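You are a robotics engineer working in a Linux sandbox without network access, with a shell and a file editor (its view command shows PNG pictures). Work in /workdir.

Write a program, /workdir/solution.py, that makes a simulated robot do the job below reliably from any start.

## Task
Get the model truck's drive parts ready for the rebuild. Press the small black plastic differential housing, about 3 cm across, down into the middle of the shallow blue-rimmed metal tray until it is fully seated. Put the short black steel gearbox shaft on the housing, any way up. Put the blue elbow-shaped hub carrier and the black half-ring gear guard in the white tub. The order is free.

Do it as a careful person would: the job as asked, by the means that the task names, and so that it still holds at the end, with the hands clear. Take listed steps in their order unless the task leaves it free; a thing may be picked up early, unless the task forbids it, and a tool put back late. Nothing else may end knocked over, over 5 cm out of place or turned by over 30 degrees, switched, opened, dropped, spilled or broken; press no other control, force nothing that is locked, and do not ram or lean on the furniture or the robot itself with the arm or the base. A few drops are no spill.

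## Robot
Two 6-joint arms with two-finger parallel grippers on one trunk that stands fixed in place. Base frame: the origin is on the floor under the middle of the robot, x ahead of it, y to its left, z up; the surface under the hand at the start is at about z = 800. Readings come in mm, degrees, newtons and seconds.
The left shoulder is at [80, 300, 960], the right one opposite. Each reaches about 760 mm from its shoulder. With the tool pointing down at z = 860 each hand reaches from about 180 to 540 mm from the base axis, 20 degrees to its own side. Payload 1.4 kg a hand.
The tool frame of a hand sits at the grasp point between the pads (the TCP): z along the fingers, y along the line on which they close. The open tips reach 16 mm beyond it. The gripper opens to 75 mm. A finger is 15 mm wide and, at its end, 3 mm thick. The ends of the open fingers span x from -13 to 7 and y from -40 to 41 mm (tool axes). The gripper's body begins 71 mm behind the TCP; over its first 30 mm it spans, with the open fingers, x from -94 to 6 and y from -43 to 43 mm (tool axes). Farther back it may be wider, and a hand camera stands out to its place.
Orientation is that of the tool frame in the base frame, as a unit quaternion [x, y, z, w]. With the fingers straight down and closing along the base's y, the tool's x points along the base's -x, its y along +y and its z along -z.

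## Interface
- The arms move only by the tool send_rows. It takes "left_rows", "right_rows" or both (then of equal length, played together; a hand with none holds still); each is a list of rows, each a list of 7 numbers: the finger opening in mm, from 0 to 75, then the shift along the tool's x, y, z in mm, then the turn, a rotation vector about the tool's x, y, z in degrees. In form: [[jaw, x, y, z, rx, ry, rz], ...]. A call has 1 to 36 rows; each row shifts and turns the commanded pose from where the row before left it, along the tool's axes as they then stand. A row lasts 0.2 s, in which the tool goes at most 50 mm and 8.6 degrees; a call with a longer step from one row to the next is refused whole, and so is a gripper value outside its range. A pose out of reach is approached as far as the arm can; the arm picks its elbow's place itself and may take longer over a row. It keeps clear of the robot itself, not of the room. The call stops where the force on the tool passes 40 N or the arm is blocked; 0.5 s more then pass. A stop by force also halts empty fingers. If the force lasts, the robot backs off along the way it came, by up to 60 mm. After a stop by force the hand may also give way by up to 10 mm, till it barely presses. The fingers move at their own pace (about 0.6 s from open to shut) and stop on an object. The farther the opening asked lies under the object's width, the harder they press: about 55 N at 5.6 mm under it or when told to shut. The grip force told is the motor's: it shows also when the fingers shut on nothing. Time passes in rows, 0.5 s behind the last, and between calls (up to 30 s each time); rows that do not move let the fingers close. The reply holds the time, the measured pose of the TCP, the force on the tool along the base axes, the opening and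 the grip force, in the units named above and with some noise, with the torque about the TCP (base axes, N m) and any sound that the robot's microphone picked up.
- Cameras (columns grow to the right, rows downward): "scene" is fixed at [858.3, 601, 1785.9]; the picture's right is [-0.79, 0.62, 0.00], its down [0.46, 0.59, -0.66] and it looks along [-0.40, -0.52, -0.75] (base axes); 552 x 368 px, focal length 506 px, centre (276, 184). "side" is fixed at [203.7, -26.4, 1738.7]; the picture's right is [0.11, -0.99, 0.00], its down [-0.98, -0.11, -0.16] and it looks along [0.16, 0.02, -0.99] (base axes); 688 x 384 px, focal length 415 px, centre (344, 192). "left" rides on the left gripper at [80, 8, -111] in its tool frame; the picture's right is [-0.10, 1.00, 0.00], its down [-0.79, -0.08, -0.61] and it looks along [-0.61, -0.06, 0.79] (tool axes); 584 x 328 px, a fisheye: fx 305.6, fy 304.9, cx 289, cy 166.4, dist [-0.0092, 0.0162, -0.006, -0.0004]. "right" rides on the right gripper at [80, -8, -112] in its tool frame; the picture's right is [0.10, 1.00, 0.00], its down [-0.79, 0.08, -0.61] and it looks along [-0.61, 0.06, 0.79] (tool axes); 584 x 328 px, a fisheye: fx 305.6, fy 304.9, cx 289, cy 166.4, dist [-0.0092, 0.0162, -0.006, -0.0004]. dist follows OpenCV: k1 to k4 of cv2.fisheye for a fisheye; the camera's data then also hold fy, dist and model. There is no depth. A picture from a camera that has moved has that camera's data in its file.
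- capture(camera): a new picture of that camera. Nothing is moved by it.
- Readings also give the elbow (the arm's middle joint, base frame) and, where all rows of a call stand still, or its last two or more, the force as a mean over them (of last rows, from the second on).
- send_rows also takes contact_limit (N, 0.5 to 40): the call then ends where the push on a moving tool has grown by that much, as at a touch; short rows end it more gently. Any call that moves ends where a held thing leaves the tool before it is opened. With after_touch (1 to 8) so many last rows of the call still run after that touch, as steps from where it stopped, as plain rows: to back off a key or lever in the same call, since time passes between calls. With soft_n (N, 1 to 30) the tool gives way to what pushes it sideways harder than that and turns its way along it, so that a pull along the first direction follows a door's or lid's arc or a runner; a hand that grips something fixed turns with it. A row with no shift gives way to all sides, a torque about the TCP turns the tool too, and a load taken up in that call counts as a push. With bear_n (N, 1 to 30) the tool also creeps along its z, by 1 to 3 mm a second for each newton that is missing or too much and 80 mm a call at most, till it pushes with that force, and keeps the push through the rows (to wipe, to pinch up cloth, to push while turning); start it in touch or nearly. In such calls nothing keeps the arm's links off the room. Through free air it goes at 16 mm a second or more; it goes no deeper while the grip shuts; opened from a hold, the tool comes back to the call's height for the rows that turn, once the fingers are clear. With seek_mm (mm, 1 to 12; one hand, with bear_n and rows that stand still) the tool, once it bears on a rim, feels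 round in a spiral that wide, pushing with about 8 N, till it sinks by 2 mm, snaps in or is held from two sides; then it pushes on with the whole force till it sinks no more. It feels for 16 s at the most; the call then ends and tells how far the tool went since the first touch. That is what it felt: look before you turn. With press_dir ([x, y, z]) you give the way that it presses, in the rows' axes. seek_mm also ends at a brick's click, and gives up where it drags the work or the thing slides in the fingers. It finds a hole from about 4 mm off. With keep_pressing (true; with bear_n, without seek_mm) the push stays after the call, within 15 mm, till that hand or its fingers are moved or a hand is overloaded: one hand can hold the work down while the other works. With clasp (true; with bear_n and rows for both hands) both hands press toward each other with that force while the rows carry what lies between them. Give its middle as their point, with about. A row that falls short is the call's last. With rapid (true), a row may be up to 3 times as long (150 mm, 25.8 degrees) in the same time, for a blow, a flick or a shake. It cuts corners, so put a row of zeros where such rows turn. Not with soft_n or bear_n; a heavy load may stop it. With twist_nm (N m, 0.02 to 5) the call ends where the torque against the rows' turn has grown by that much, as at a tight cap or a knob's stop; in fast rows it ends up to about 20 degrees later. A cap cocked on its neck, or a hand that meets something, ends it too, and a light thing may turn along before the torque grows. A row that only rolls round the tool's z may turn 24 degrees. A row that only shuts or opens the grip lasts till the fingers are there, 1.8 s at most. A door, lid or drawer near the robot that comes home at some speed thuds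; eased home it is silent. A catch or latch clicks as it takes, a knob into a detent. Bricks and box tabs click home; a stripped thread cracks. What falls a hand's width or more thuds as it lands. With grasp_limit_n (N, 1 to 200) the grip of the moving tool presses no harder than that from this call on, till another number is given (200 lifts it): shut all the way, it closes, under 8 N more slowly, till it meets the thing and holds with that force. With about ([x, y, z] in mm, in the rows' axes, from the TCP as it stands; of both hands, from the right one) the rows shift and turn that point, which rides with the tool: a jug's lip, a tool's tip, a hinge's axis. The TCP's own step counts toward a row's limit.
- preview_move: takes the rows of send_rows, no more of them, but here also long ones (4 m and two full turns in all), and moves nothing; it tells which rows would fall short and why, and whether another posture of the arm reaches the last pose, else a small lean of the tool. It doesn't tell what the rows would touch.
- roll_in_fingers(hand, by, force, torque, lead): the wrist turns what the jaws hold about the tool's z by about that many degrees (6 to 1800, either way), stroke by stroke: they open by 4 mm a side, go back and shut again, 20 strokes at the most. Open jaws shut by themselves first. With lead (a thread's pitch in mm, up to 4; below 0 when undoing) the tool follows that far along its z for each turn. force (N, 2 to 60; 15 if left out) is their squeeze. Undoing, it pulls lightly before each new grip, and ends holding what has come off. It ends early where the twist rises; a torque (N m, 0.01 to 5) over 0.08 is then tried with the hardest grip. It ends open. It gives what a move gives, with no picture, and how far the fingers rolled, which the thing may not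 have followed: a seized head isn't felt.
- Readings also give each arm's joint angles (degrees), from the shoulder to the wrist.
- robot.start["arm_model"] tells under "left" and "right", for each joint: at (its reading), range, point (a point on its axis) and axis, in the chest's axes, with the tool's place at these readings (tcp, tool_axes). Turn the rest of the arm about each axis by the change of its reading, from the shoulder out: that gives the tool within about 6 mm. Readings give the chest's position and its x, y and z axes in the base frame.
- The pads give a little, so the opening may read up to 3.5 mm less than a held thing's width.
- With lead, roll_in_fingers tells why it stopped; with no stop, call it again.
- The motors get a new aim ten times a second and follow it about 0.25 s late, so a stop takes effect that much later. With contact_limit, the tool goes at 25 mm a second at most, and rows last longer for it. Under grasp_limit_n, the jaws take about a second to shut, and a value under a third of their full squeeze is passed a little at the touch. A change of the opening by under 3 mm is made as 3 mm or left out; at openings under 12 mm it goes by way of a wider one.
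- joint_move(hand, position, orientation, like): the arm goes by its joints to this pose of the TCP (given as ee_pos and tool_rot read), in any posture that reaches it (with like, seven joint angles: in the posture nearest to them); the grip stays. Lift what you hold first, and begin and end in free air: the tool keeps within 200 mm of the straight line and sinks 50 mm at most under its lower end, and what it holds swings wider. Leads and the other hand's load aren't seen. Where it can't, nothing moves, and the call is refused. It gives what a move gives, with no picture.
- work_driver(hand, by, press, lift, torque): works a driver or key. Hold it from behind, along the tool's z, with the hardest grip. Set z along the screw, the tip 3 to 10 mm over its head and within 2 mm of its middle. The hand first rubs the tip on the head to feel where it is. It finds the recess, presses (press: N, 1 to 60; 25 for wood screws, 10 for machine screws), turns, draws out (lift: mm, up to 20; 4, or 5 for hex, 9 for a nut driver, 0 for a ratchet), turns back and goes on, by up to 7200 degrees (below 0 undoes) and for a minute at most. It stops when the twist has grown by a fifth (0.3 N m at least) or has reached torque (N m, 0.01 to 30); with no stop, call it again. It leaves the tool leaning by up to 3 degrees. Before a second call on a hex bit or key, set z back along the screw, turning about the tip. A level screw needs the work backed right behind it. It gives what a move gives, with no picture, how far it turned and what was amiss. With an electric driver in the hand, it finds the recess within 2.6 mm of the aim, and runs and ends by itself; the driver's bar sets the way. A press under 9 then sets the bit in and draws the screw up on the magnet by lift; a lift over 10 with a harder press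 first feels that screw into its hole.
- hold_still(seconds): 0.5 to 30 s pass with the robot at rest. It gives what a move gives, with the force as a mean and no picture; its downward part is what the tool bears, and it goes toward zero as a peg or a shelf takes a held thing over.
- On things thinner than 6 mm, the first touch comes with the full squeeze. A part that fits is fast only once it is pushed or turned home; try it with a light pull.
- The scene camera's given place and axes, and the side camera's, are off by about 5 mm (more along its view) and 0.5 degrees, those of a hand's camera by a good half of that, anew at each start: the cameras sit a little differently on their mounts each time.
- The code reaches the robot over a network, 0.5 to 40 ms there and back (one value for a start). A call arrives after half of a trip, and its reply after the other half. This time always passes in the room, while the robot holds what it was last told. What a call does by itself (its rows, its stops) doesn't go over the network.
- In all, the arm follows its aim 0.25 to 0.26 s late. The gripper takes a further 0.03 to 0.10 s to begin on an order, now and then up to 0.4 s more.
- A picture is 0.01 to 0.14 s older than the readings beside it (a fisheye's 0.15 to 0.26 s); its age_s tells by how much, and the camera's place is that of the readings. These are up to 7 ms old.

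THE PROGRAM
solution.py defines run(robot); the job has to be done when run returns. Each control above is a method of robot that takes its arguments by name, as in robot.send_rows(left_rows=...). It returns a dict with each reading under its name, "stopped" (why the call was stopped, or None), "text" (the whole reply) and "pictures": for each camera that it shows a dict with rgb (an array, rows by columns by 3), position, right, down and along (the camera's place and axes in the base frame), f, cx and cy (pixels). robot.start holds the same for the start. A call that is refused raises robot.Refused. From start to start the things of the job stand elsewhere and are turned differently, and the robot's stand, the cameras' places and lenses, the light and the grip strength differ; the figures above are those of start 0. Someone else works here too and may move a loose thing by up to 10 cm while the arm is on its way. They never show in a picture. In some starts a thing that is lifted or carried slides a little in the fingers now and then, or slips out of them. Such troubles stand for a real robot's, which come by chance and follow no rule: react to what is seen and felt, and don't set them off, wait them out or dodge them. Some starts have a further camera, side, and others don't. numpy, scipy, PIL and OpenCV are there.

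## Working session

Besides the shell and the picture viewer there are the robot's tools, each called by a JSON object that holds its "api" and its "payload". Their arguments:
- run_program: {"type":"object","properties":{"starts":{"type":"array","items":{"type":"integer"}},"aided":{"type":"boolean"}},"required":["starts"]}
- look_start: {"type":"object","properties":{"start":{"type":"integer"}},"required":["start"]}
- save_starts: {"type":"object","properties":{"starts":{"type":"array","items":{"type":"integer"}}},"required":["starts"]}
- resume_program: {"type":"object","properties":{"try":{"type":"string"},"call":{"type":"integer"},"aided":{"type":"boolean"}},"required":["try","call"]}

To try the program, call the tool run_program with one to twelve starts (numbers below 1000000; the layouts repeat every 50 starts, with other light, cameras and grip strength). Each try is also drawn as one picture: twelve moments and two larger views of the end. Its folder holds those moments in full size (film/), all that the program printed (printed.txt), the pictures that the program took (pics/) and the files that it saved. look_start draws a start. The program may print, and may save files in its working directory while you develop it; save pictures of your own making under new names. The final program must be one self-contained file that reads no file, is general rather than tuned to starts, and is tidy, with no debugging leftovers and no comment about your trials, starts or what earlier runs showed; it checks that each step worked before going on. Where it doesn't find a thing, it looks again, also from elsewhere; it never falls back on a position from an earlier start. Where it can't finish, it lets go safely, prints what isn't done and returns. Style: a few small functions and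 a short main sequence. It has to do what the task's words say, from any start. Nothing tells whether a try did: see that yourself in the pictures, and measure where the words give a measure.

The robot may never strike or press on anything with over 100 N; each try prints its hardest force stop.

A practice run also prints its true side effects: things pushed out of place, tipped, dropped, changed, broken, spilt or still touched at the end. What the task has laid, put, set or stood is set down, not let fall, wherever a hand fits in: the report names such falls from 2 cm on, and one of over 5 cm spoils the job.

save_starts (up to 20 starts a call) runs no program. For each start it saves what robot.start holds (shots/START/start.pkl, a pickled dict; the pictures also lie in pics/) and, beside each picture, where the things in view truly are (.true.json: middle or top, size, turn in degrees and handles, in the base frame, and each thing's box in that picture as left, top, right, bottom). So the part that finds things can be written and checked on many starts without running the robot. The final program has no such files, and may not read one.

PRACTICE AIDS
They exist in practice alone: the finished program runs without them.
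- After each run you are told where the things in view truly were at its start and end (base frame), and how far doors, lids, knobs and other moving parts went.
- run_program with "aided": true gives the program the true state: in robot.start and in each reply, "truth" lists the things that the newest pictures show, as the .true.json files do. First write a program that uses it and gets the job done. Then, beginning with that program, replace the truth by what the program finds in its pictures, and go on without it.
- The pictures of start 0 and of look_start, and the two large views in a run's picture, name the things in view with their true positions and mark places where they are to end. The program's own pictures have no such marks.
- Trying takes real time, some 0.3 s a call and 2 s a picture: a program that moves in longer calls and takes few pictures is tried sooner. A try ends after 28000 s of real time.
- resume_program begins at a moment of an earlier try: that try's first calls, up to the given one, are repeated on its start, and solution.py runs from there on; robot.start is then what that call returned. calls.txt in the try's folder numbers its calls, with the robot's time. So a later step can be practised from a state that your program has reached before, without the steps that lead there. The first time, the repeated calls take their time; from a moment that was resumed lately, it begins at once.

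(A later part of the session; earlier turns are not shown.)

View /tmp/a.png

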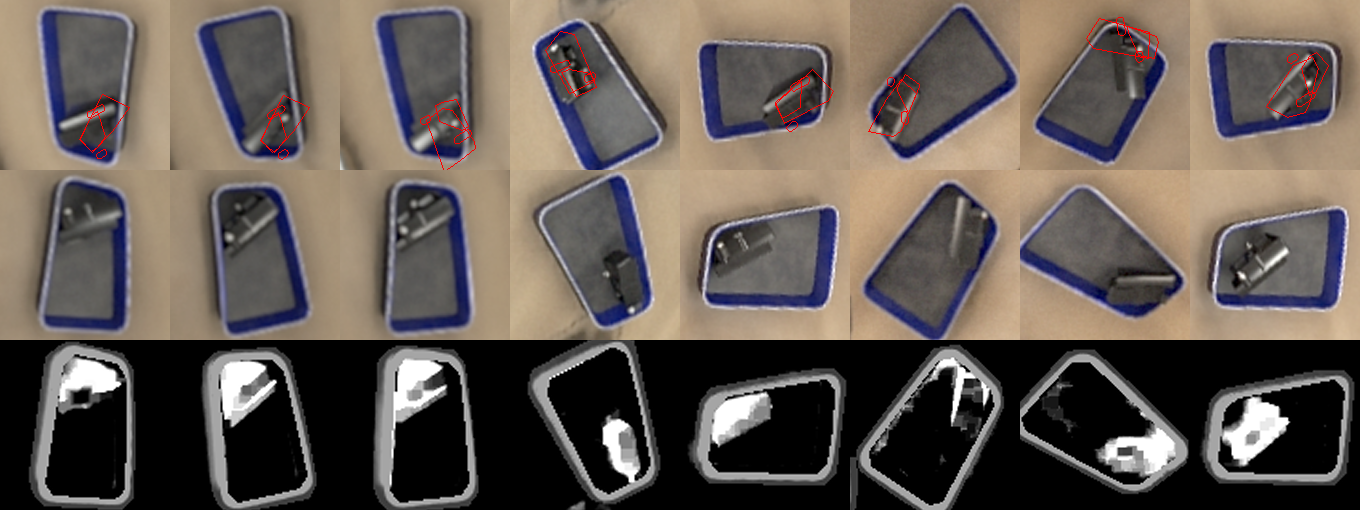

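```bash
cd /workdir && wc -l src/*.py
```

```text
  151 src/a_base.py
  240 src/b_arm.py
  363 src/c_see.py
  182 src/d_plan.py
  408 src/e_job.py
 1344 total
```

```bash
cd /workdir && cat src/e_job.py
```

```text
# ---------------------------------------------------------------- finding things

# Stances of the left hand; the right hand's are their mirror images.
PARKED = np.array([290, 390, 940, 20, 0])
SURVEY = np.array([(330, 230, 967, -30, 0), (230, 100, 957, -50, -5), (300, -10, 937, -15, 5), (420, -40, 937, 10, 20),
                   (500, 40, 937, -40, 20), (480, 160, 947, -90, 10), (380, 130, 917, -130, 5), (350, 50, 910, -75, 25),
                   (430, 80, 910, -25, 35), (400, 100, 910, 40, 10), (450, 150, 927, 0, 10), (300, 150, 910, 10, 20)])


def mirrored(arm, stance):
    return stance * [1, SIDE[arm.hand], 1, SIDE[arm.hand], 1]


class Scene:
    """The arms, and what is known about the table."""

    def __init__(self, robot):
        self.arms = [Arm(robot, hand) for hand in SIDE]
        self.things, self.stowed, self.handled, self.clutter = {}, {}, set(), np.zeros((0, 3))
        self.seatings, self.seated_views, self.failures, self.detours = 0, {}, Counter(), Counter()

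    def loads(self):
        return {arm.load.name: arm.load.pose for arm in self.arms if arm.load}

    def tumble(self, name):
        return {**self.things, **self.loads()}[name][4:]

    def obstacles(self, name=None):
        pieces = [placed(SOLIDS[other], pose) for other, pose in self.things.items() if other != name]
        if 'tub' in self.things:
            pieces += [placed(SOLIDS[other], compose(self.things['tub'], pose)) for other, pose in self.stowed.items()]
        return np.vstack([self.clutter, *map(edge_points, pieces)])

    def missing(self):
        return [name for name in OUTLINES if name not in [*self.things, *self.stowed, *self.loads()]]

    def holder(self, name):
        """The tray or the tub, if the thing lies in it."""
        for holder, reach in (('tray', [34, 24]), ('tub', 42)):
            if name in BASES and holder in self.things:
                if (np.abs(relative(self.things[name], self.things[holder])[:2]) < reach).all():
                    return holder

    def note_rest(self, name, base, pose):
        """Notes where a thing has been set down; a tumbled one, or the shaft on the housing, has to be seen first."""
        self.seatings += base == 'tray'
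        self.detours[name] += base is None
        if base == 'tub':
            self.stowed[name] = relative(pose, self.things[base])
        elif len(pose) == 4 and base != 'housing':
            self.things[name] = pose


def glide(scene, arm, stance):
    """Takes the hand to a stance by the lowest way that clears everything."""
    arm.recover()
    start, points = arm.stance(), scene.obstacles()
    for height in range(int(TABLE + 45), 950, 15):
        corners = [arm.raised(end, max(height - end[2], 0)) for end in (start, stance)]
        route = arm.route(corners)
        route = route[route[:, 2] > height - 3]
        under = points[distance(points, route) < 55] if len(route) else points[:0]
        headroom = route[:, 2].min(initial=height) - under[:, 2].max(initial=0)
        if clearance(route, 40, points).min(initial=50) > 18 and headroom > 28:
            break
    arm.go([*corners, stance], still=3)


def park(scene, arm):
    if np.linalg.norm((arm.stance() - mirrored(arm, PARKED))[:3]) > 30:
        glide(scene, arm, mirrored(arm, PARKED))


def travel(scene, arm, stance):
    park(scene, scene.arms[arm is scene.arms[0]])
    glide(scene, arm, stance)


def look_from(scene, arm, stance):
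    travel(scene, arm, stance)
    if not arm.load and arm.jaw < 75:
        arm.grip(75)
    return arm.look(scene.clutter)


def find_missing(scene, views):
    """Searches the views for all missing things; those that have been held may have tumbled."""
    for name in scene.missing():
        shown = [(view, view.evidence(name, scene.things)) for view in views]
        pose = search(shown, name, TUMBLES.get(name, []) if name in scene.handled else [], scene.clutter)
        if pose is not None:
            scene.things[name] = pose
            pose[Z] += TRAY_FLOOR * (scene.holder(name) == 'tray')


def map_clutter(scene, views, points):
    """Notes what else covers the table, and the points that rise above it there."""
    shown = [(view, view.evidence('clutter', scene.things)) for view in views]
    cells = grid(range(150, 830, 8), range(-420, 420, 8), [TABLE])
    cells = cells[mosaic(shown, cells[None])[0][0] > 0.7] + 6 * UP
    points = points[(points[:, 2] > TABLE + 12) & (points[:, 2] < TABLE + 200) & (points[:, 0] > 450)]
    points = points[(distance(points, cells) < 6) & (cKDTree(points).query(points, 3)[0][:, 2] < 12)]
    known = scene.obstacles()
    scene.clutter = np.vstack([part[distance(part, known) > 10] for part in (cells, points)])


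def survey(scene):
    """Looks over the table with both hands, calibrates the arms, and finds the things."""
    views = [look_from(scene, arm, mirrored(arm, stance)) for arm in scene.arms for stance in SURVEY]
    pairs = feature_pairs(views)
    for _ in range(2):
        points, scene.things = calibrate(scene.arms, views, pairs, scene.things), {}
        find_missing(scene, views)
    look_again(scene, OUTLINES, lookouts(scene))
    map_clutter(scene, views, points)
    TRACE('survey', scene)


def lookouts(scene):
    """Rounds of stances to look from: around the hand that is at work, then all over the table."""
    arms = sorted(scene.arms, key=lambda arm: arm.stance()[2])
    rounds = [(arm, [vantage(arm, arms[0].stance()[:2] + [0, side]) for side in (-35, 35)]) for arm in arms]
    return rounds + [(arm, mirrored(arm, SURVEY[first::2])) for first in (1, 0) for arm in arms[::1 - 2 * first]]


def look_closely(scene, name):
    """Two steep views of a thing, by the nearer hand."""
    arm = min(scene.arms, key=lambda arm: np.linalg.norm(shoulder(arm.hand) - scene.things[name][:3]))
    return [look_from(scene, arm, overlook(arm, scene.things[name], side)) for side in (1, -1)]


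def find_anew(scene, name, views):
    """How a thing has tumbled, or how it lies in the tray, shows for sure only with the help of steep views."""
    steep = look_closely(scene, name)
    if scene.holder(name) == 'tray':
        locate(scene, 'tray', steep)
    pose = scene.things.pop(name)
    find_missing(scene, views + steep)
    scene.things.setdefault(name, pose)


def look_again(scene, names, rounds):
    """Looks from more and more places, till it has found the things. Gives those that stay missing."""
    views, lost = [], scene.missing()
    for arm, stances in rounds:
        if set(names) & set(scene.missing()):
            views += [look_from(scene, arm, stance) for stance in stances]
            find_missing(scene, views)
    for name in lost:
        if name in scene.things and (len(scene.tumble(name)) or scene.holder(name) == 'tray'):
            find_anew(scene, name, views)
    return [name for name in names if name in scene.missing()]


def locate(scene, name, views):
    """Corrects a thing's pose by new pictures. What lies in it goes with it."""
    old, moved = scene.things[name], [other for other in scene.things if name in (other, scene.holder(other))]
    new, badness = refit(views, name, old, scene.things)
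    if badness is None:
        return
    poses = {other: compose(new, relative(scene.things.pop(other), old)) for other in moved}
    if badness > 0.6 or np.linalg.norm((new - old)[:2]) > 10:
        raise Setback(f'the {name} is not where it was')
    scene.things.update(poses, **{name: new})


def inspect(scene, arm, name):
    """Looks down on a thing with this hand and then the other, and corrects its pose."""
    arms = sorted(scene.arms, key=lambda other: other is not arm)
    views = [look_from(scene, other, vantage(other, scene.things[name])) for other in arms]
    locate(scene, name, views)
    return views


# ---------------------------------------------------------------- the job

GRIP_FORCE, PRESS_FORCE = 14, 28
STAGES, OVER_TUB = (HOVER, 30, 18, 10), 95
# The press takes the housing down, and a little the way that the fingers lean.
BEFORE_PRESS = np.array([-1.6, 0, 2, 0])


def approach(scene, arm, guide, target, heights):
    """Comes down on a stance in stages; at each, a look at the guiding thing corrects the target."""
    views = []
    travel(scene, arm, arm.raised(target(), heights[0] + 15))
    for height in heights:
        arm.go(arm.raised(target(), height), step=max(height / 8, 1), still=1)
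        if guide:
            views.append(arm.look(scene.clutter))
            locate(scene, guide, views)
    if heights[-1] > 10:
        arm.go(arm.raised(target(), 10), step=8)


def let_go(arm, width):
    bottom, arm.load = arm.stance(), None
    arm.grip(min(width + TIGHT_PLAY, 75))
    arm.go(arm.raised(bottom, 20), step=2.5)


def close_on(arm, name, pose, grasp):
    """Shuts the fingers on a thing and checks the hold. Gives the thing's pose in the hand."""
    spot, tumble = compose(pose, grasp[:4]), pose[4:]
    ahead = relative(arm.stance()[:4], spot)[X]
    arm.grip(0, grasp_limit_n=GRIP_FORCE)
    above, exacting = arm.stance()[Z] - spot[Z], BASES[name] != 'tub' and not len(tumble)
    TRACE('gripped', arm, name, grasp, ahead, above)
    too_thin = arm.opening < (5 if name == 'housing' else SHUT)
    if too_thin or above > 5 or exacting and (above > 3.5 or abs(arm.opening - grasp[4]) > 4):
        let_go(arm, grasp[4] + 8)
        raise Setback(f'missed the {name}')
    return np.r_[relative(np.zeros(4), grasp[:4]) - [ahead, 0, above, 0], tumble]


def pick(scene, name, arm, grasp, tilt):
    """Takes a thing up from the table, the tray or the tub."""
    def target():
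        return stances_for(scene.things[name], grasp, tilt)[0]

    holder, delicate = scene.holder(name), BASES[name] != 'tub'
    arm.jaw = min(grasp[4] + play_to_take(scene, name), 75)
    scene.failures[arm.hand, *grasp] += 1
    heights = [OVER_TUB - TUB_FLOOR] if holder == 'tub' else STAGES[:4 if delicate else 2]
    approach(scene, arm, holder or name, target, heights)
    scene.handled.add(name)
    arm.land(target(), *((2.5, 2.5) if delicate else (4, 3)))
    arm.steady()
    pose = close_on(arm, name, scene.things.pop(name), grasp)
    arm.load = Load(name, pose, tilt, max(arm.opening, grasp[4]))
    if holder == 'tray':
        scene.seated_views = {}
    arm.go(arm.raised(arm.stance(), OVER_TUB if holder == 'tub' else 30), step=8, still=1)
    TRACE('lifted', arm)
    scene.failures.clear()


def place(scene, arm, base, pose):
    """Sets the load down at a pose that is given relative to a base, or to the room if there is none."""
    load = arm.load

    def end():
        return compose(scene.things[base], pose) if base else pose

    def target():
        stance = stances_for(end(), relative(np.zeros(4), load.pose), load.tilt)[0]
        return np.r_[compose(stance[:4], BEFORE_PRESS), load.tilt] if base == 'tray' else stance

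    if base == 'tub':
        locate(scene, base, [look_from(scene, arm, vantage(arm, scene.things[base]))])
        approach(scene, arm, base, target, [OVER_TUB - pose[Z]])
        arm.land(target(), 4, 4)
    else:
        approach(scene, arm, 'tray' if base == 'housing' else base, target, STAGES if base else STAGES[1:2])
        arm.land(target(), 1.3 if base else 6, 1.5 if base == 'housing' else 3)
    TRACE('placed', arm, load.name)
    if base == 'tray':
        arm.press(PRESS_FORCE)
    rest = compose(arm.stance()[:4], load.pose)
    rest[Z] = TABLE + TUB_FLOOR if base == 'tub' else end()[Z]
    scene.note_rest(load.name, base, rest)
    let_go(arm, load.width)
    if base == 'tub':
        arm.go(arm.raised(target(), OVER_TUB - pose[Z]), step=15)
    TRACE('released', arm, load.name)


def look_into_tub(scene, name):
    """Two steep views with their evidence of the thing in the tub, or none if its colour does not show there."""
    views = look_closely(scene, 'tub')
    locate(scene, 'tub', views)
    shown = [(view, view.evidence_in_tub(name, scene.things['tub'])) for view in views]
    TRACE('in tub', name, sum(evidence.prod(-1).sum() for _, evidence in shown))
    return shown if sum(evidence.prod(-1).sum() for _, evidence in shown) > 250 else []


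def check_tub(scene, name):
    if not look_into_tub(scene, name):
        del scene.stowed[name]


def find_in_tub(scene, name):
    """What has fallen into the tub is to be taken up and set down properly; where no hand gets at it, it stays."""
    shown = look_into_tub(scene, name)
    if shown:
        scene.detours[name] += 1
        pose = scene.things[name] = search(shown, name, TUMBLES[name], scene.clutter, TABLE + TUB_FLOOR, leeway=0.1)
        if pose is None or scene.detours[name] > 4 or is_hemmed_in(scene, name, 40):
            del scene.things[name]
            scene.stowed[name] = np.array([0, 0, TUB_FLOOR, 0])


def check_housing(scene, arm):
    views = inspect(scene, arm, 'tray')
    scene.seated_views = {view.hand: view for view in views}
    locate(scene, 'housing', views)


def check_shaft(scene, arm):
    """Finds the shaft by how the tray has changed since the housing was seated."""
    views = inspect(scene, arm, 'tray')
    pose = shaft_in_tray(views, [changes(scene.seated_views[view.hand], view, scene.things) for view in views], scene.things)
    if pose is not None:
        scene.things['shaft'] = pose


def is_done(scene, name):
    if BASES[name] == 'tub':
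        return name in scene.stowed
    if name not in scene.things or BASES[name] not in scene.things or len(scene.tumble(name)):
        return False
    x, y, z, _ = relative(scene.things[name], scene.things[BASES[name]])
    return scene.seated_views and np.hypot(x, y) < 3 + min(scene.seatings, 4) if name == 'housing' else z > 7


def find(scene, name):
    """Makes sure that the thing and its base are known. What has been lost may lie in the tub or the tray."""
    base, rounds = BASES[name], lookouts(scene)
    if not look_again(scene, [base], rounds) and base == 'tub' and name in scene.handled and name in scene.missing():
        find_in_tub(scene, name)
    unseen = look_again(scene, (name, base), rounds)
    if unseen == ['shaft']:
        check_shaft(scene, scene.arms[0])
    elif unseen == ['housing']:
        find_missing(scene, inspect(scene, scene.arms[0], 'tray'))
    for lost in {name, base} & set(scene.missing()):
        raise DeadEnd(f'cannot see the {lost}')


def rescue(scene, name):
    """Puts a tumbled housing or a fallen shaft on bare table, and rolls the housing towards upright on the way."""
    if not scene.loads():
        arm, grasp, tilt, new_tilt = plan_rescue(scene, name)
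        pick(scene, name, arm, grasp, tilt)
        arm.load = arm.load._replace(tilt=new_tilt)
    put_aside(scene)


def advance(scene, name):
    """Brings the thing one move nearer to its place, and checks how it has come to lie."""
    find(scene, name)
    if is_done(scene, name):
        return
    if not scene.loads() and not len(scene.tumble(name)) and is_hemmed_in(scene, name):
        scene.things[name] = np.r_[scene.things[name], 0, 0]
    if BASES[name] != 'tub' and len(scene.tumble(name)):
        return rescue(scene, name)
    if not scene.loads():
        pick(scene, name, *plan(scene, name)[:3])
    arm, _, _, base, pose = plan(scene, name)
    place(scene, arm, base, pose)
    if base == 'tub':
        check_tub(scene, name)
    elif base == 'tray':
        check_housing(scene, arm)
    elif base == 'housing':
        check_shaft(scene, arm)


def put_aside(scene):
    for arm in scene.arms:
        if arm.load:
            place(scene, arm, None, plan(scene, arm.load.name, aside_only=True)[-1])


def withdraw(scene):
    for arm in scene.arms:
        park(scene, arm)


def attempt(scene, step, *details):
    """Runs a step with both arms in a known state. Gives what set it back, or None."""
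    try:
        for arm in scene.arms:
            arm.recover()
        step(scene, *details)
    except Exception as setback:
        TRACE('setback', setback)
        print(setback)
        return setback


def insist(scene, step):
    """Tries a step up to three times, and tells whether it worked."""
    return not all(attempt(scene, step) for _ in range(3))


def work_on(scene, name):
    """Moves a thing on till it is in its place or out of sight or reach, and ends with empty hands."""
    for _ in range(6):
        if is_done(scene, name) or name == 'shaft' and not is_done(scene, 'housing'):
            break
        if isinstance(attempt(scene, advance, name), DeadEnd):
            scene.things.pop(name, None)
            break
    insist(scene, put_aside)


def run(robot):
    scene = Scene(robot)
    if insist(scene, survey):
        for name in 3 * ('guard', 'carrier', 'housing', 'shaft'):
            work_on(scene, name)
    insist(scene, withdraw)
    for name in BASES:
        print(f'The {name} is', 'in its place.' if is_done(scene, name) else 'NOT in its place.')
```

```bash
cd /workdir && cat src/a_base.py src/b_arm.py
```

```text
"""Seats the differential housing in the tray, lays the shaft on it and puts the hub carrier and gear guard in the tub.

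Each arm first calibrates itself from the pictures of its hand camera. Things are found by fitting their outlines.
Lengths are in mm and angles in degrees. A hand's pose is (position, axes). A thing's pose is (x, y, z of its foot, yaw);
that of a tumbled thing goes on with its roll and pitch about its middle.
"""
from collections import Counter, namedtuple

import cv2
import numpy as np
from scipy.optimize import least_squares
from scipy.spatial import cKDTree
from scipy.spatial.transform import Rotation

TABLE = 800.0
X, Y, Z = range(3)
UP = np.array([0.0, 0.0, 1.0])


class Setback(Exception):
    """A step did not go as planned and has to be planned anew."""


class DeadEnd(Setback):
    """A thing can be neither seen nor reached, so that trying again at once is of no use."""


# ---------------------------------------------------------------- shapes

def turn(axis, degrees):
    a, i, j = np.radians(degrees), (axis + 1) % 3, (axis + 2) % 3
    R = np.zeros(np.shape(a) + (3, 3))
    R[..., axis, axis] = 1
    R[..., i, i] = R[..., j, j] = np.cos(a)
    R[..., j, i], R[..., i, j] = np.sin(a), -np.sin(a)
    return R


def apply(R, v):
    return (R @ np.asarray(v, float)[..., None])[..., 0]


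def wrap(degrees):
    return (degrees + 180) % 360 - 180


def ramp(value, zero, one):
    return np.clip((value - zero) / (one - zero), 0, 1)


def grid(*axes):
    return np.stack(np.meshgrid(*axes, indexing='ij'), -1).reshape(-1, len(axes)).astype(float)


def arc(radius, x=0.0, y=0.0, angles=range(0, 360, 45)):
    return np.c_[x + radius * np.cos(np.radians(angles)), y + radius * np.sin(np.radians(angles))]


def prism(outline, low, high, taper=1.0):
    """Corners of an upright convex piece; taper scales its foot."""
    xy = np.reshape(outline, (-1, 2)).astype(float)
    return np.r_[np.c_[xy * taper, np.full(len(xy), low)], np.c_[xy, np.full(len(xy), high)]]


def rod(start, end, radius, y, z):
    return prism(arc(radius, y, z), start, end)[:, [2, 0, 1]]


def wall(line, high, thick, taper=1.0):
    return [prism(np.r_[arc(thick / 2, *a), arc(thick / 2, *b)][::2], 0, high, taper) for a, b in zip(line, line[1:])]


def placed(pieces, pose):
    if len(pose) > 4:
        middle, R = np.vstack(pieces).mean(0), turn(Y, pose[5]) @ turn(X, pose[4])
        pieces = [(piece - middle) @ R.T + middle for piece in pieces]
        pose = pose[:4] - [0, 0, min(piece[:, Z].min() for piece in pieces), 0]
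    R = turn(Z, pose[3])
    return [piece @ R.T + pose[:3] for piece in pieces]


def compose(origin, local):
    """The poses that are given relative to another pose."""
    pose = np.asarray(local, float) + 0 * origin[..., :1]
    pose[..., :3] = origin[..., :3] + apply(turn(Z, origin[..., 3]), pose[..., :3])
    pose[..., 3] += origin[..., 3]
    return pose


def relative(pose, origin):
    local = pose + 0.0 * origin[..., :1]
    local[..., :3] = apply(turn(Z, -origin[..., 3]), pose[..., :3] - origin[..., :3])
    local[..., 3] = wrap(pose[..., 3] - origin[..., 3])
    return local


TRAY_RIM = np.reshape([-29.6, -28.3, 29.1, -15.4, 35.5, -8.5, 37.2, 16.6,
                       31, 22.3, -30.4, 23, -36.3, 16.9, -36.1, -23.6], (-1, 2))
TUB_RIM = arc(57, angles=range(0, 360, 15))
TRAY_FLOOR, TUB_FLOOR, TUB_FLOOR_RADIUS = 2.0, 4.0, 47.0
OUTLINES = {
    'tub': [prism(TUB_RIM, 66, 67)],
    'tray': [prism(TRAY_RIM, 0, 11.8, 0.91)],
    'carrier': [prism([-19.8, 8.9, 3.9, 9.2, 5.8, 17.1, -17.8, 17], 0, 18.9), rod(-3.5, 18.4, 7.4, -8.3, 8.3),
                prism([-15, 10.7, -15.5, -3.3, -6, -10.8, 7.4, -6.6, 1.5, 10.3], 0, 17.4),
                prism(arc(2.5, -6.8, -14.1), 10.4, 17.9)],
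    'guard': wall(arc(19.6, 4.5, -5.7, np.linspace(-12, 209, 8)), 17, 2.6) + [
        prism([-24.3, -20.9, -20.3, 10.2, -11.4, 19.2, 1.4, 20.5, 4.3, -0.5], 0, 2.5),
        prism([3.3, 19.9, 16.3, 11.6, 21.7, -8.2, -0.3, 1.1], 0, 8.4)],
    'housing': [np.array([(-11.9, -3.4, 0), (13, -4.4, 0), (7.7, 7.8, 0), (-9.7, 1.9, 0), (10.6, 9.1, 3.5), (0, -5.6, 3.9),
                          (-10.1, -5.1, 13.4), (15.9, -6.5, 12.4), (12.4, 5.3, 12.8), (-11.2, 4.6, 10.9)]),
                prism([-14.9, -3, -7.2, -3.2, 0.2, 7.2, -14, 5.3], 0, 6.2),
                prism(arc(1.7, -10.1, -8.5), 6.9, 11.4), prism(arc(1.7, 3.1, 6.5), 0, 12.1)],
    'shaft': [rod(-13.2, -3.6, 4.7, 0, 5), rod(-15.3, 16.1, 1.3, 0, 4.4), rod(9.6, 12.1, 2.5, 0, 8.2)],
}
TUMBLES = {'housing': [(66, 0), (180, 0), (246, 0), (270, -4)],
           'carrier': [(0, 0), (178, 0), (90, -61), (-90, 55), (-90, 0)],
           'guard': [(0, 0), (180, 0), (-95, 33), (-118, -7), (-130, -46), (90, 12)]}
SHAFT_SEAT = np.array([4, -0.5, 12.5, 180])
SOLIDS = dict(OUTLINES, tub=wall(np.r_[TUB_RIM, TUB_RIM[:1]], 67, 3, 0.86),
              tray=wall(np.r_[TRAY_RIM, TRAY_RIM[:1]] * 0.96, 13, 3, 0.91))
SCREENS = dict(OUTLINES, tub=[prism(TUB_RIM, 0, 67, 0.86)], tray=[],
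               housing=OUTLINES['housing'] + placed(OUTLINES['shaft'], SHAFT_SEAT))
TRAY_MOUTH = [prism(TRAY_RIM * [0.9, 0.86] - [0, 0.3], 11.5, 12)]
RADIUS = {name: max(np.hypot(*piece[:, :2].T).max() for piece in pieces) for name, pieces in OUTLINES.items()}

# A finger's sections along the tool's z: how far back it reaches along x, and how thick it is.
FINGER = np.array([(-68, -82, 34), (-50, -72, 25), (-32, -41, 16), (-12, -24, 8), (4, -12, 4), (16, -1, 2)])
BOXES = np.array([[(-94, -45, -260), (1, 45, -61)], [(0, -16, -129), (74, 16, -113)], [(74, -24, -135), (106, 24, -102)]])
TIP, CAMERA_CHIN = np.array([2.5, 0.0, 13.0]), np.array([104.0, 0.0, -105.0])


def hand_pieces(opening):
    """Both fingers and the gripper's body, in tool axes."""
    h = opening / 2
    return [np.array([(x, side * y, z) for z, back, thick in pair for x in (back, 6) for y in (h, h + thick)])
            for pair in zip(FINGER, FINGER[1:]) for side in (1, -1)] + [grid(*BOXES[0].T)]


def distance(points, others):
    """The level distance from each point to the nearest of the others."""
    return cKDTree(others[:, :2]).query(points[..., :2])[0]


def edge_points(pieces):
    """Points a few millimetres apart along the edges of the pieces."""
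    points = [np.linspace(piece, np.roll(piece, 1, 0), 12).reshape(-1, 3) for piece in pieces]
    points = np.vstack(points)
    return points[np.unique((points / 5).round(), axis=0, return_index=True)[1]]


# ---------------------------------------------------------------- arms

SIDE = {'left': 1, 'right': -1}
LINKS, WRIST_TO_TCP = np.array([264.0, 252.3, 73.8]), np.array([44.0, 0.0, 166.5])
LOW, HIGH = np.array([-100, -20, 14, -68, -78, -112]), np.array([100, 150, 152, 98, 78, 112])
FRICTION = np.array([0.3, 0.6, 0.35, 0.3, 0.25, 0.25])
STIFFNESS = np.array([80, 80, 80, 10, 10, 10]) * 1000.0
HAND_WEIGHT_AT = np.array([-40.0, 0.0, -117.0])
FLEX, PLAY = np.array([0, 12, 3, 23, 0, 0]) * 1e-4, np.array([0, 0, 0, 0.12, 0.24, 0.14])
BACKLASH = np.array([0.14, 0, 0, 0, 0, 0])
BODY_FRONT, BODY_TOP, SHOULDER_RADIUS, SHUT = 186.0, 855.0, 85.0, 1.0


def shoulder(hand):
    return np.array([60.0, 300.0 * SIDE[hand], 960.0])


def forward(hand, q):
    """The tool's pose at these angles of the joints: swing, lift, bend, pitch, wave, roll."""
    swing, lift, bend, pitch, wave, roll = np.moveaxis(q, -1, 0)
    slopes = np.radians(np.stack([lift, lift - bend, lift - bend - pitch], -1))
    wrist = np.stack([20 + np.cos(slopes) @ LINKS, 0 * swing, np.sin(slopes) @ LINKS], -1)
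    R = turn(Z, swing) @ turn(Y, bend + pitch - lift) @ turn(Z, wave) @ turn(Y, 90) @ turn(Z, roll)
    return shoulder(hand) + apply(turn(Z, swing), wrist) + R @ WRIST_TO_TCP, R


def inverse(hand, p, R, least_bend=0):
    """The joint angles for a pose; where the arm would have less than its least bend, it stops short at that height."""
    w = p - R @ WRIST_TO_TCP - shoulder(hand)
    swing = np.arctan2(w[..., 1], w[..., 0])
    L = turn(Z, -np.degrees(swing)) @ R
    dip, (a, b, c) = np.arctan2(L[..., 2, 2], L[..., 0, 2]), LINKS
    r, z = np.hypot(w[..., 0], w[..., 1]) - 20 - c * np.cos(dip), w[..., 2] - c * np.sin(dip)
    r = np.minimum(r, np.sqrt(a * a + b * b + 2 * a * b * np.cos(np.radians(least_bend)) - z * z))
    bend = np.arccos(np.clip((r * r + z * z - a * a - b * b) / (2 * a * b), -1, 1))
    lift = np.arctan2(z, r) + np.arctan2(b * np.sin(bend), a + b * np.cos(bend))
    unrolled = L[..., 0, :] * np.sin(dip)[..., None] - L[..., 2, :] * np.cos(dip)[..., None]
    roll = np.arctan2(-unrolled[..., 1], unrolled[..., 0])
    return np.degrees(np.stack([swing, lift, bend, lift - bend - dip, np.arcsin(L[..., 1, 2]), roll], -1))


def levers(hand, q, point):
    """How far a point of the tool rises for a radian of each joint."""
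    p, R = forward(hand, q[..., None, :] + np.eye(7, 6, -1) * 0.01)
    height = (p + R @ point)[..., 2]
    return (height[..., 1:] - height[..., :1]) / np.radians(0.01)


def sag(hand, q):
    """What the hand's weight adds to the joints' readings by flex and play."""
    lever = levers(hand, q, HAND_WEIGHT_AT)
    return -lever * FLEX - np.tanh(lever / 8) * PLAY


def pointing(stance):
    """The tool's pose for a stance: the fingertips' x, y and z, the heading, and the fingers' tilt towards it."""
    R = turn(Z, stance[..., 3]) @ turn(Y, 180 - stance[..., 4])
    return stance[..., :3] - R @ TIP, R


class Arm:
    """One arm: its calibrated kinematics, and moves that allow for the friction of its soft joints."""

    def __init__(self, robot, hand):
        self.robot, self.hand, self.jaw, self.load, self.q = robot, hand, 75.0, None, np.zeros(6)
        self.read(robot.start)
        self.reset_aim()
        (p, R), picture = forward(hand, self.motors), robot.start['pictures'][hand]
        self.home, self.warmth = self.motors, wood_warmth(picture)
        axes = np.transpose([picture[key] for key in ('right', 'down', 'along')])
        self.mount = R.T @ (picture['position'] - p), R.T @ axes
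        self.correct(np.zeros(15))

    def correct(self, errors):
        """Takes on the errors of the joints' zeros, of the hand's place at home, and of the camera's turn and place."""
        self.errors, self.offset = errors, errors[:6]
        self.shift = errors[6:9] + forward(self.hand, self.home)[0] - self.bent(self.home)[0]
        self.lens = self.mount[0] + errors[12:]
        self.lens_axes = Rotation.from_rotvec(errors[9:12], degrees=True).as_matrix() @ self.mount[1]

    def read(self, reply):
        self.motors = inverse(self.hand, np.array(reply[self.hand + '_ee_pos']),
                              Rotation.from_quat(reply[self.hand + '_tool_rot']).as_matrix())
        self.q = np.clip(self.q, self.motors - BACKLASH, self.motors + BACKLASH)
        self.opening = reply[self.hand + '_opening']

    def reset_aim(self):
        self.aim, self.bias, self.shaken = self.motors, np.zeros(6), False

    def recover(self):
        """After a stop, takes the hand into free air and away from full stretch, where its aim can be known again."""
        if self.shaken:
            above = self.raised(self.stance(), max(TABLE + 90 - self.stance()[2], 0))
            inward = (shoulder(self.hand)[:2] - above[:2]) * 0.06 * ramp(self.q[2], 45, 25)
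            self.go([above, above + [*inward, 0, 0, 0]], step=10, still=3)
            self.reset_aim()

    def bent(self, q):
        return forward(self.hand, q + self.offset + sag(self.hand, q + self.offset))

    def pose(self):
        p, R = self.bent(self.q)
        return p + self.shift, R

    def camera(self, q):
        p, R = self.bent(q)
        return p + self.shift + R @ self.lens, R @ self.lens_axes

    def stance(self):
        p, R = self.pose()
        heading = np.degrees(np.arctan2(-R[0, 1], R[1, 1]))
        forwards, _, up = turn(Z, -heading) @ R[:, 2]
        return np.r_[p + R @ TIP, heading, np.degrees(np.arctan2(forwards, -up))]

    def joints(self, route):
        """The motors' angles along a route; on the way, the arm keeps off full stretch as far as it does at both ends."""
        p, R = pointing(np.vstack([self.stance(), route]))
        at_ends = inverse(self.hand, p - self.shift, R, LOW[2] - 2)[[0, -1], 2]
        q = inverse(self.hand, p - self.shift, R, min(*at_ends, 32))[1:]
        return q - sag(self.hand, q) - self.offset

    def margin(self, stance, opening=75):
        """About how many degrees are left to a joint's limit, or till a finger or the camera meets the robot's body."""
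        p, R = pointing(stance)
        q = inverse(self.hand, p - self.shift, R) - self.offset
        p, R = forward(self.hand, q)
        half = opening / 2 + 2
        corners = [(x, side * y, z) for x, y, z in ((4, half, 14), (-41, half, -32), (105, 20, -100)) for side in (1, -1)]
        x, y, z = np.moveaxis(p[..., None] + R @ np.transpose(corners), -2, 0)
        room = np.minimum(np.maximum(x - BODY_FRONT, z - BODY_TOP), np.hypot(x - 60, np.abs(y) - 300) - SHOULDER_RADIUS)
        return np.minimum(np.minimum(q - LOW, HIGH - q).min(-1), room.min(-1) / 2)

    def raised(self, stance, height):
        """A stance above another; a stretched arm draws it in towards the shoulder, so as to stretch no further."""
        q = inverse(self.hand, *pointing(stance - [*self.shift, 0, 0]))
        lift, bend, inward = q[..., 1:2], q[..., 2:3], shoulder(self.hand)[:2] - stance[..., :2]
        pull = ramp(bend, 65, 35) * height * (np.sin(np.radians(lift - bend / 2)) + height / 1000)
        above = stance + [0.0, 0, height, 0, 0]
        above[..., :2] += pull * inward / np.linalg.norm(inward, axis=-1, keepdims=True)
        return above

    def route(self, corners):
        """Stances along straight lines from here through the corners, turning the way that the wrist allows."""
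        corners = np.vstack([self.stance(), corners])
        x, y = (corners[:, :2] - shoulder(self.hand)[:2]).T
        bearing = np.degrees(np.arctan2(y, x))
        corners[:, 3] = bearing + wrap(corners[:, 3] - bearing)
        return np.vstack([np.linspace(a, b, int(np.abs((b - a) / [24, 24, 24, 4.5, 4.5]).max()) + 2)[1:]
                          for a, b in zip(corners, corners[1:])])

    def steps(self, path, step):
        """Joint angles along a path, a row apart; closer near full stretch, where the links trail the motors."""
        steps = []
        for start, end in zip(path, path[1:]):
            p, R = forward(self.hand, np.linspace(start, end, 5))
            angle = np.degrees(Rotation.from_matrix(R[:-1].transpose(0, 2, 1) @ R[1:]).magnitude().max())
            stretch = np.ptp(1 / np.sin(np.radians(np.clip([start[2], end[2]], 14, 90))))
            count = np.ceil(max(4 * np.linalg.norm(np.diff(p, axis=0), axis=1).max() / step, 4 * angle / 7, 6 * stretch, 1))
            steps += list(np.linspace(start, end, int(count) + 1)[1:])
        return steps

    def send(self, aims, still=0, **options):
        p, R = forward(self.hand, np.array([self.aim, *self.steps([self.aim, *aims], 45)]))
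        back = R[:-1].transpose(0, 2, 1)
        rows = np.c_[np.full(len(back), self.jaw), apply(back, np.diff(p, axis=0)),
                     Rotation.from_matrix(back @ R[1:]).as_rotvec(degrees=True)].tolist()
        rows += [[self.jaw, 0, 0, 0, 0, 0, 0]] * still
        for i in range(0, len(rows), 36):
            reply = self.robot.send_rows(**{self.hand + '_rows': rows[i:i + 36]}, **options)
            stop = reply['stopped'] or 'out of reach' in reply['text'] and 'out of reach'
            if stop:
                break
        self.aim, opening = aims[-1], self.opening
        self.read(reply)
        if stop:
            self.reset_aim()
            self.shaken = True
        if self.load and self.opening < SHUT:
            self.load, stop = None, f'the {self.load.name} has slipped out'
        elif self.load and self.opening < opening - 3.5:
            self.load = self.load._replace(pose=np.r_[self.load.pose, 0, 0][:6])
            stop = f'the {self.load.name} has shifted in the fingers'
        if stop:
            raise Setback(f'{self.hand} arm: {stop}')

    def go(self, corners, step=40, still=0):
        """Passes through stances, aiming ahead of each joint by its friction and by the bias that it has shown."""
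        targets = np.clip(self.joints(self.route(corners)), LOW - 3, HIGH + 3)
        last, way, aims = self.q, np.zeros(6), [self.aim]
        for q in self.steps([self.q, *targets], step):
            going = np.abs(q - last) > 0.06
            self.q = np.where(going & (np.sign(q - last) != way), last, self.q)
            way, last = np.where(going, np.sign(q - last), way), np.where(going, q, last)
            aims.append(np.where(going, q + way * FRICTION + self.bias, aims[-1]))
        self.send(aims[1:], still)
        self.bias = np.clip(self.bias + 0.5 * (last - self.q) * np.abs(way), -2, 2)

    def land(self, stance, aside, above):
        """Comes down slowly on a stance, and tries again if the fingertips end too far aside or above."""
        bias_in_free_air = self.bias
        for tries_left in (4, 3, 2, 1, 0):
            self.go(stance, step=1, still=1)
            x, y, z = (self.stance() - stance)[:3]
            TRACE('land', x, y, z)
            if np.hypot(x, y) > aside and tries_left:
                self.go(self.raised(stance, 9), step=1.5)
            elif z < above:
                return
        self.bias = bias_in_free_air

    def lean(self, force):
        """Pushes straight down, as near to the force as the joints' springs allow. Gives the aims on the way."""
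        give = -np.degrees(levers(self.hand, self.q + self.offset, TIP) * force / STIFFNESS)
        aims = self.aim + np.linspace(0, 1, 4 + int(force / 2))[:, None] * give
        p = forward(self.hand, aims)[0]
        allowed = ((np.linalg.norm(p - p[0], axis=1) < 75) & (np.abs(aims - self.aim).max(1) < 14)
                   & (aims > LOW - 3).all(1) & (aims < HIGH + 3).all(1))
        aims = aims[:max(np.cumprod(allowed).sum(), 1)]
        self.send(aims, still=3)
        return aims

    def steady(self):
        """A nearly straight arm jumps up or down at each new order, so it rests its fingertips lightly on the ground."""
        if self.q[2] < 50:
            self.lean(1.3 * ramp(self.q[2], 55, 25))

    def press(self, force):
        self.go(self.stance() - [0, 0, 4, 0, 0], step=1)
        aims = self.lean(force)
        TRACE('pressed', self, force * (len(aims) - 1) / (3 + int(force / 2)))
        self.send(aims[::-1])

    def grip(self, jaw, **options):
        self.jaw = float(jaw)
        self.send([self.aim], still=2, **options)

    def look(self, clutter):
        return View(self, self.robot.capture(camera=self.hand)['pictures'][self.hand], clutter)
```

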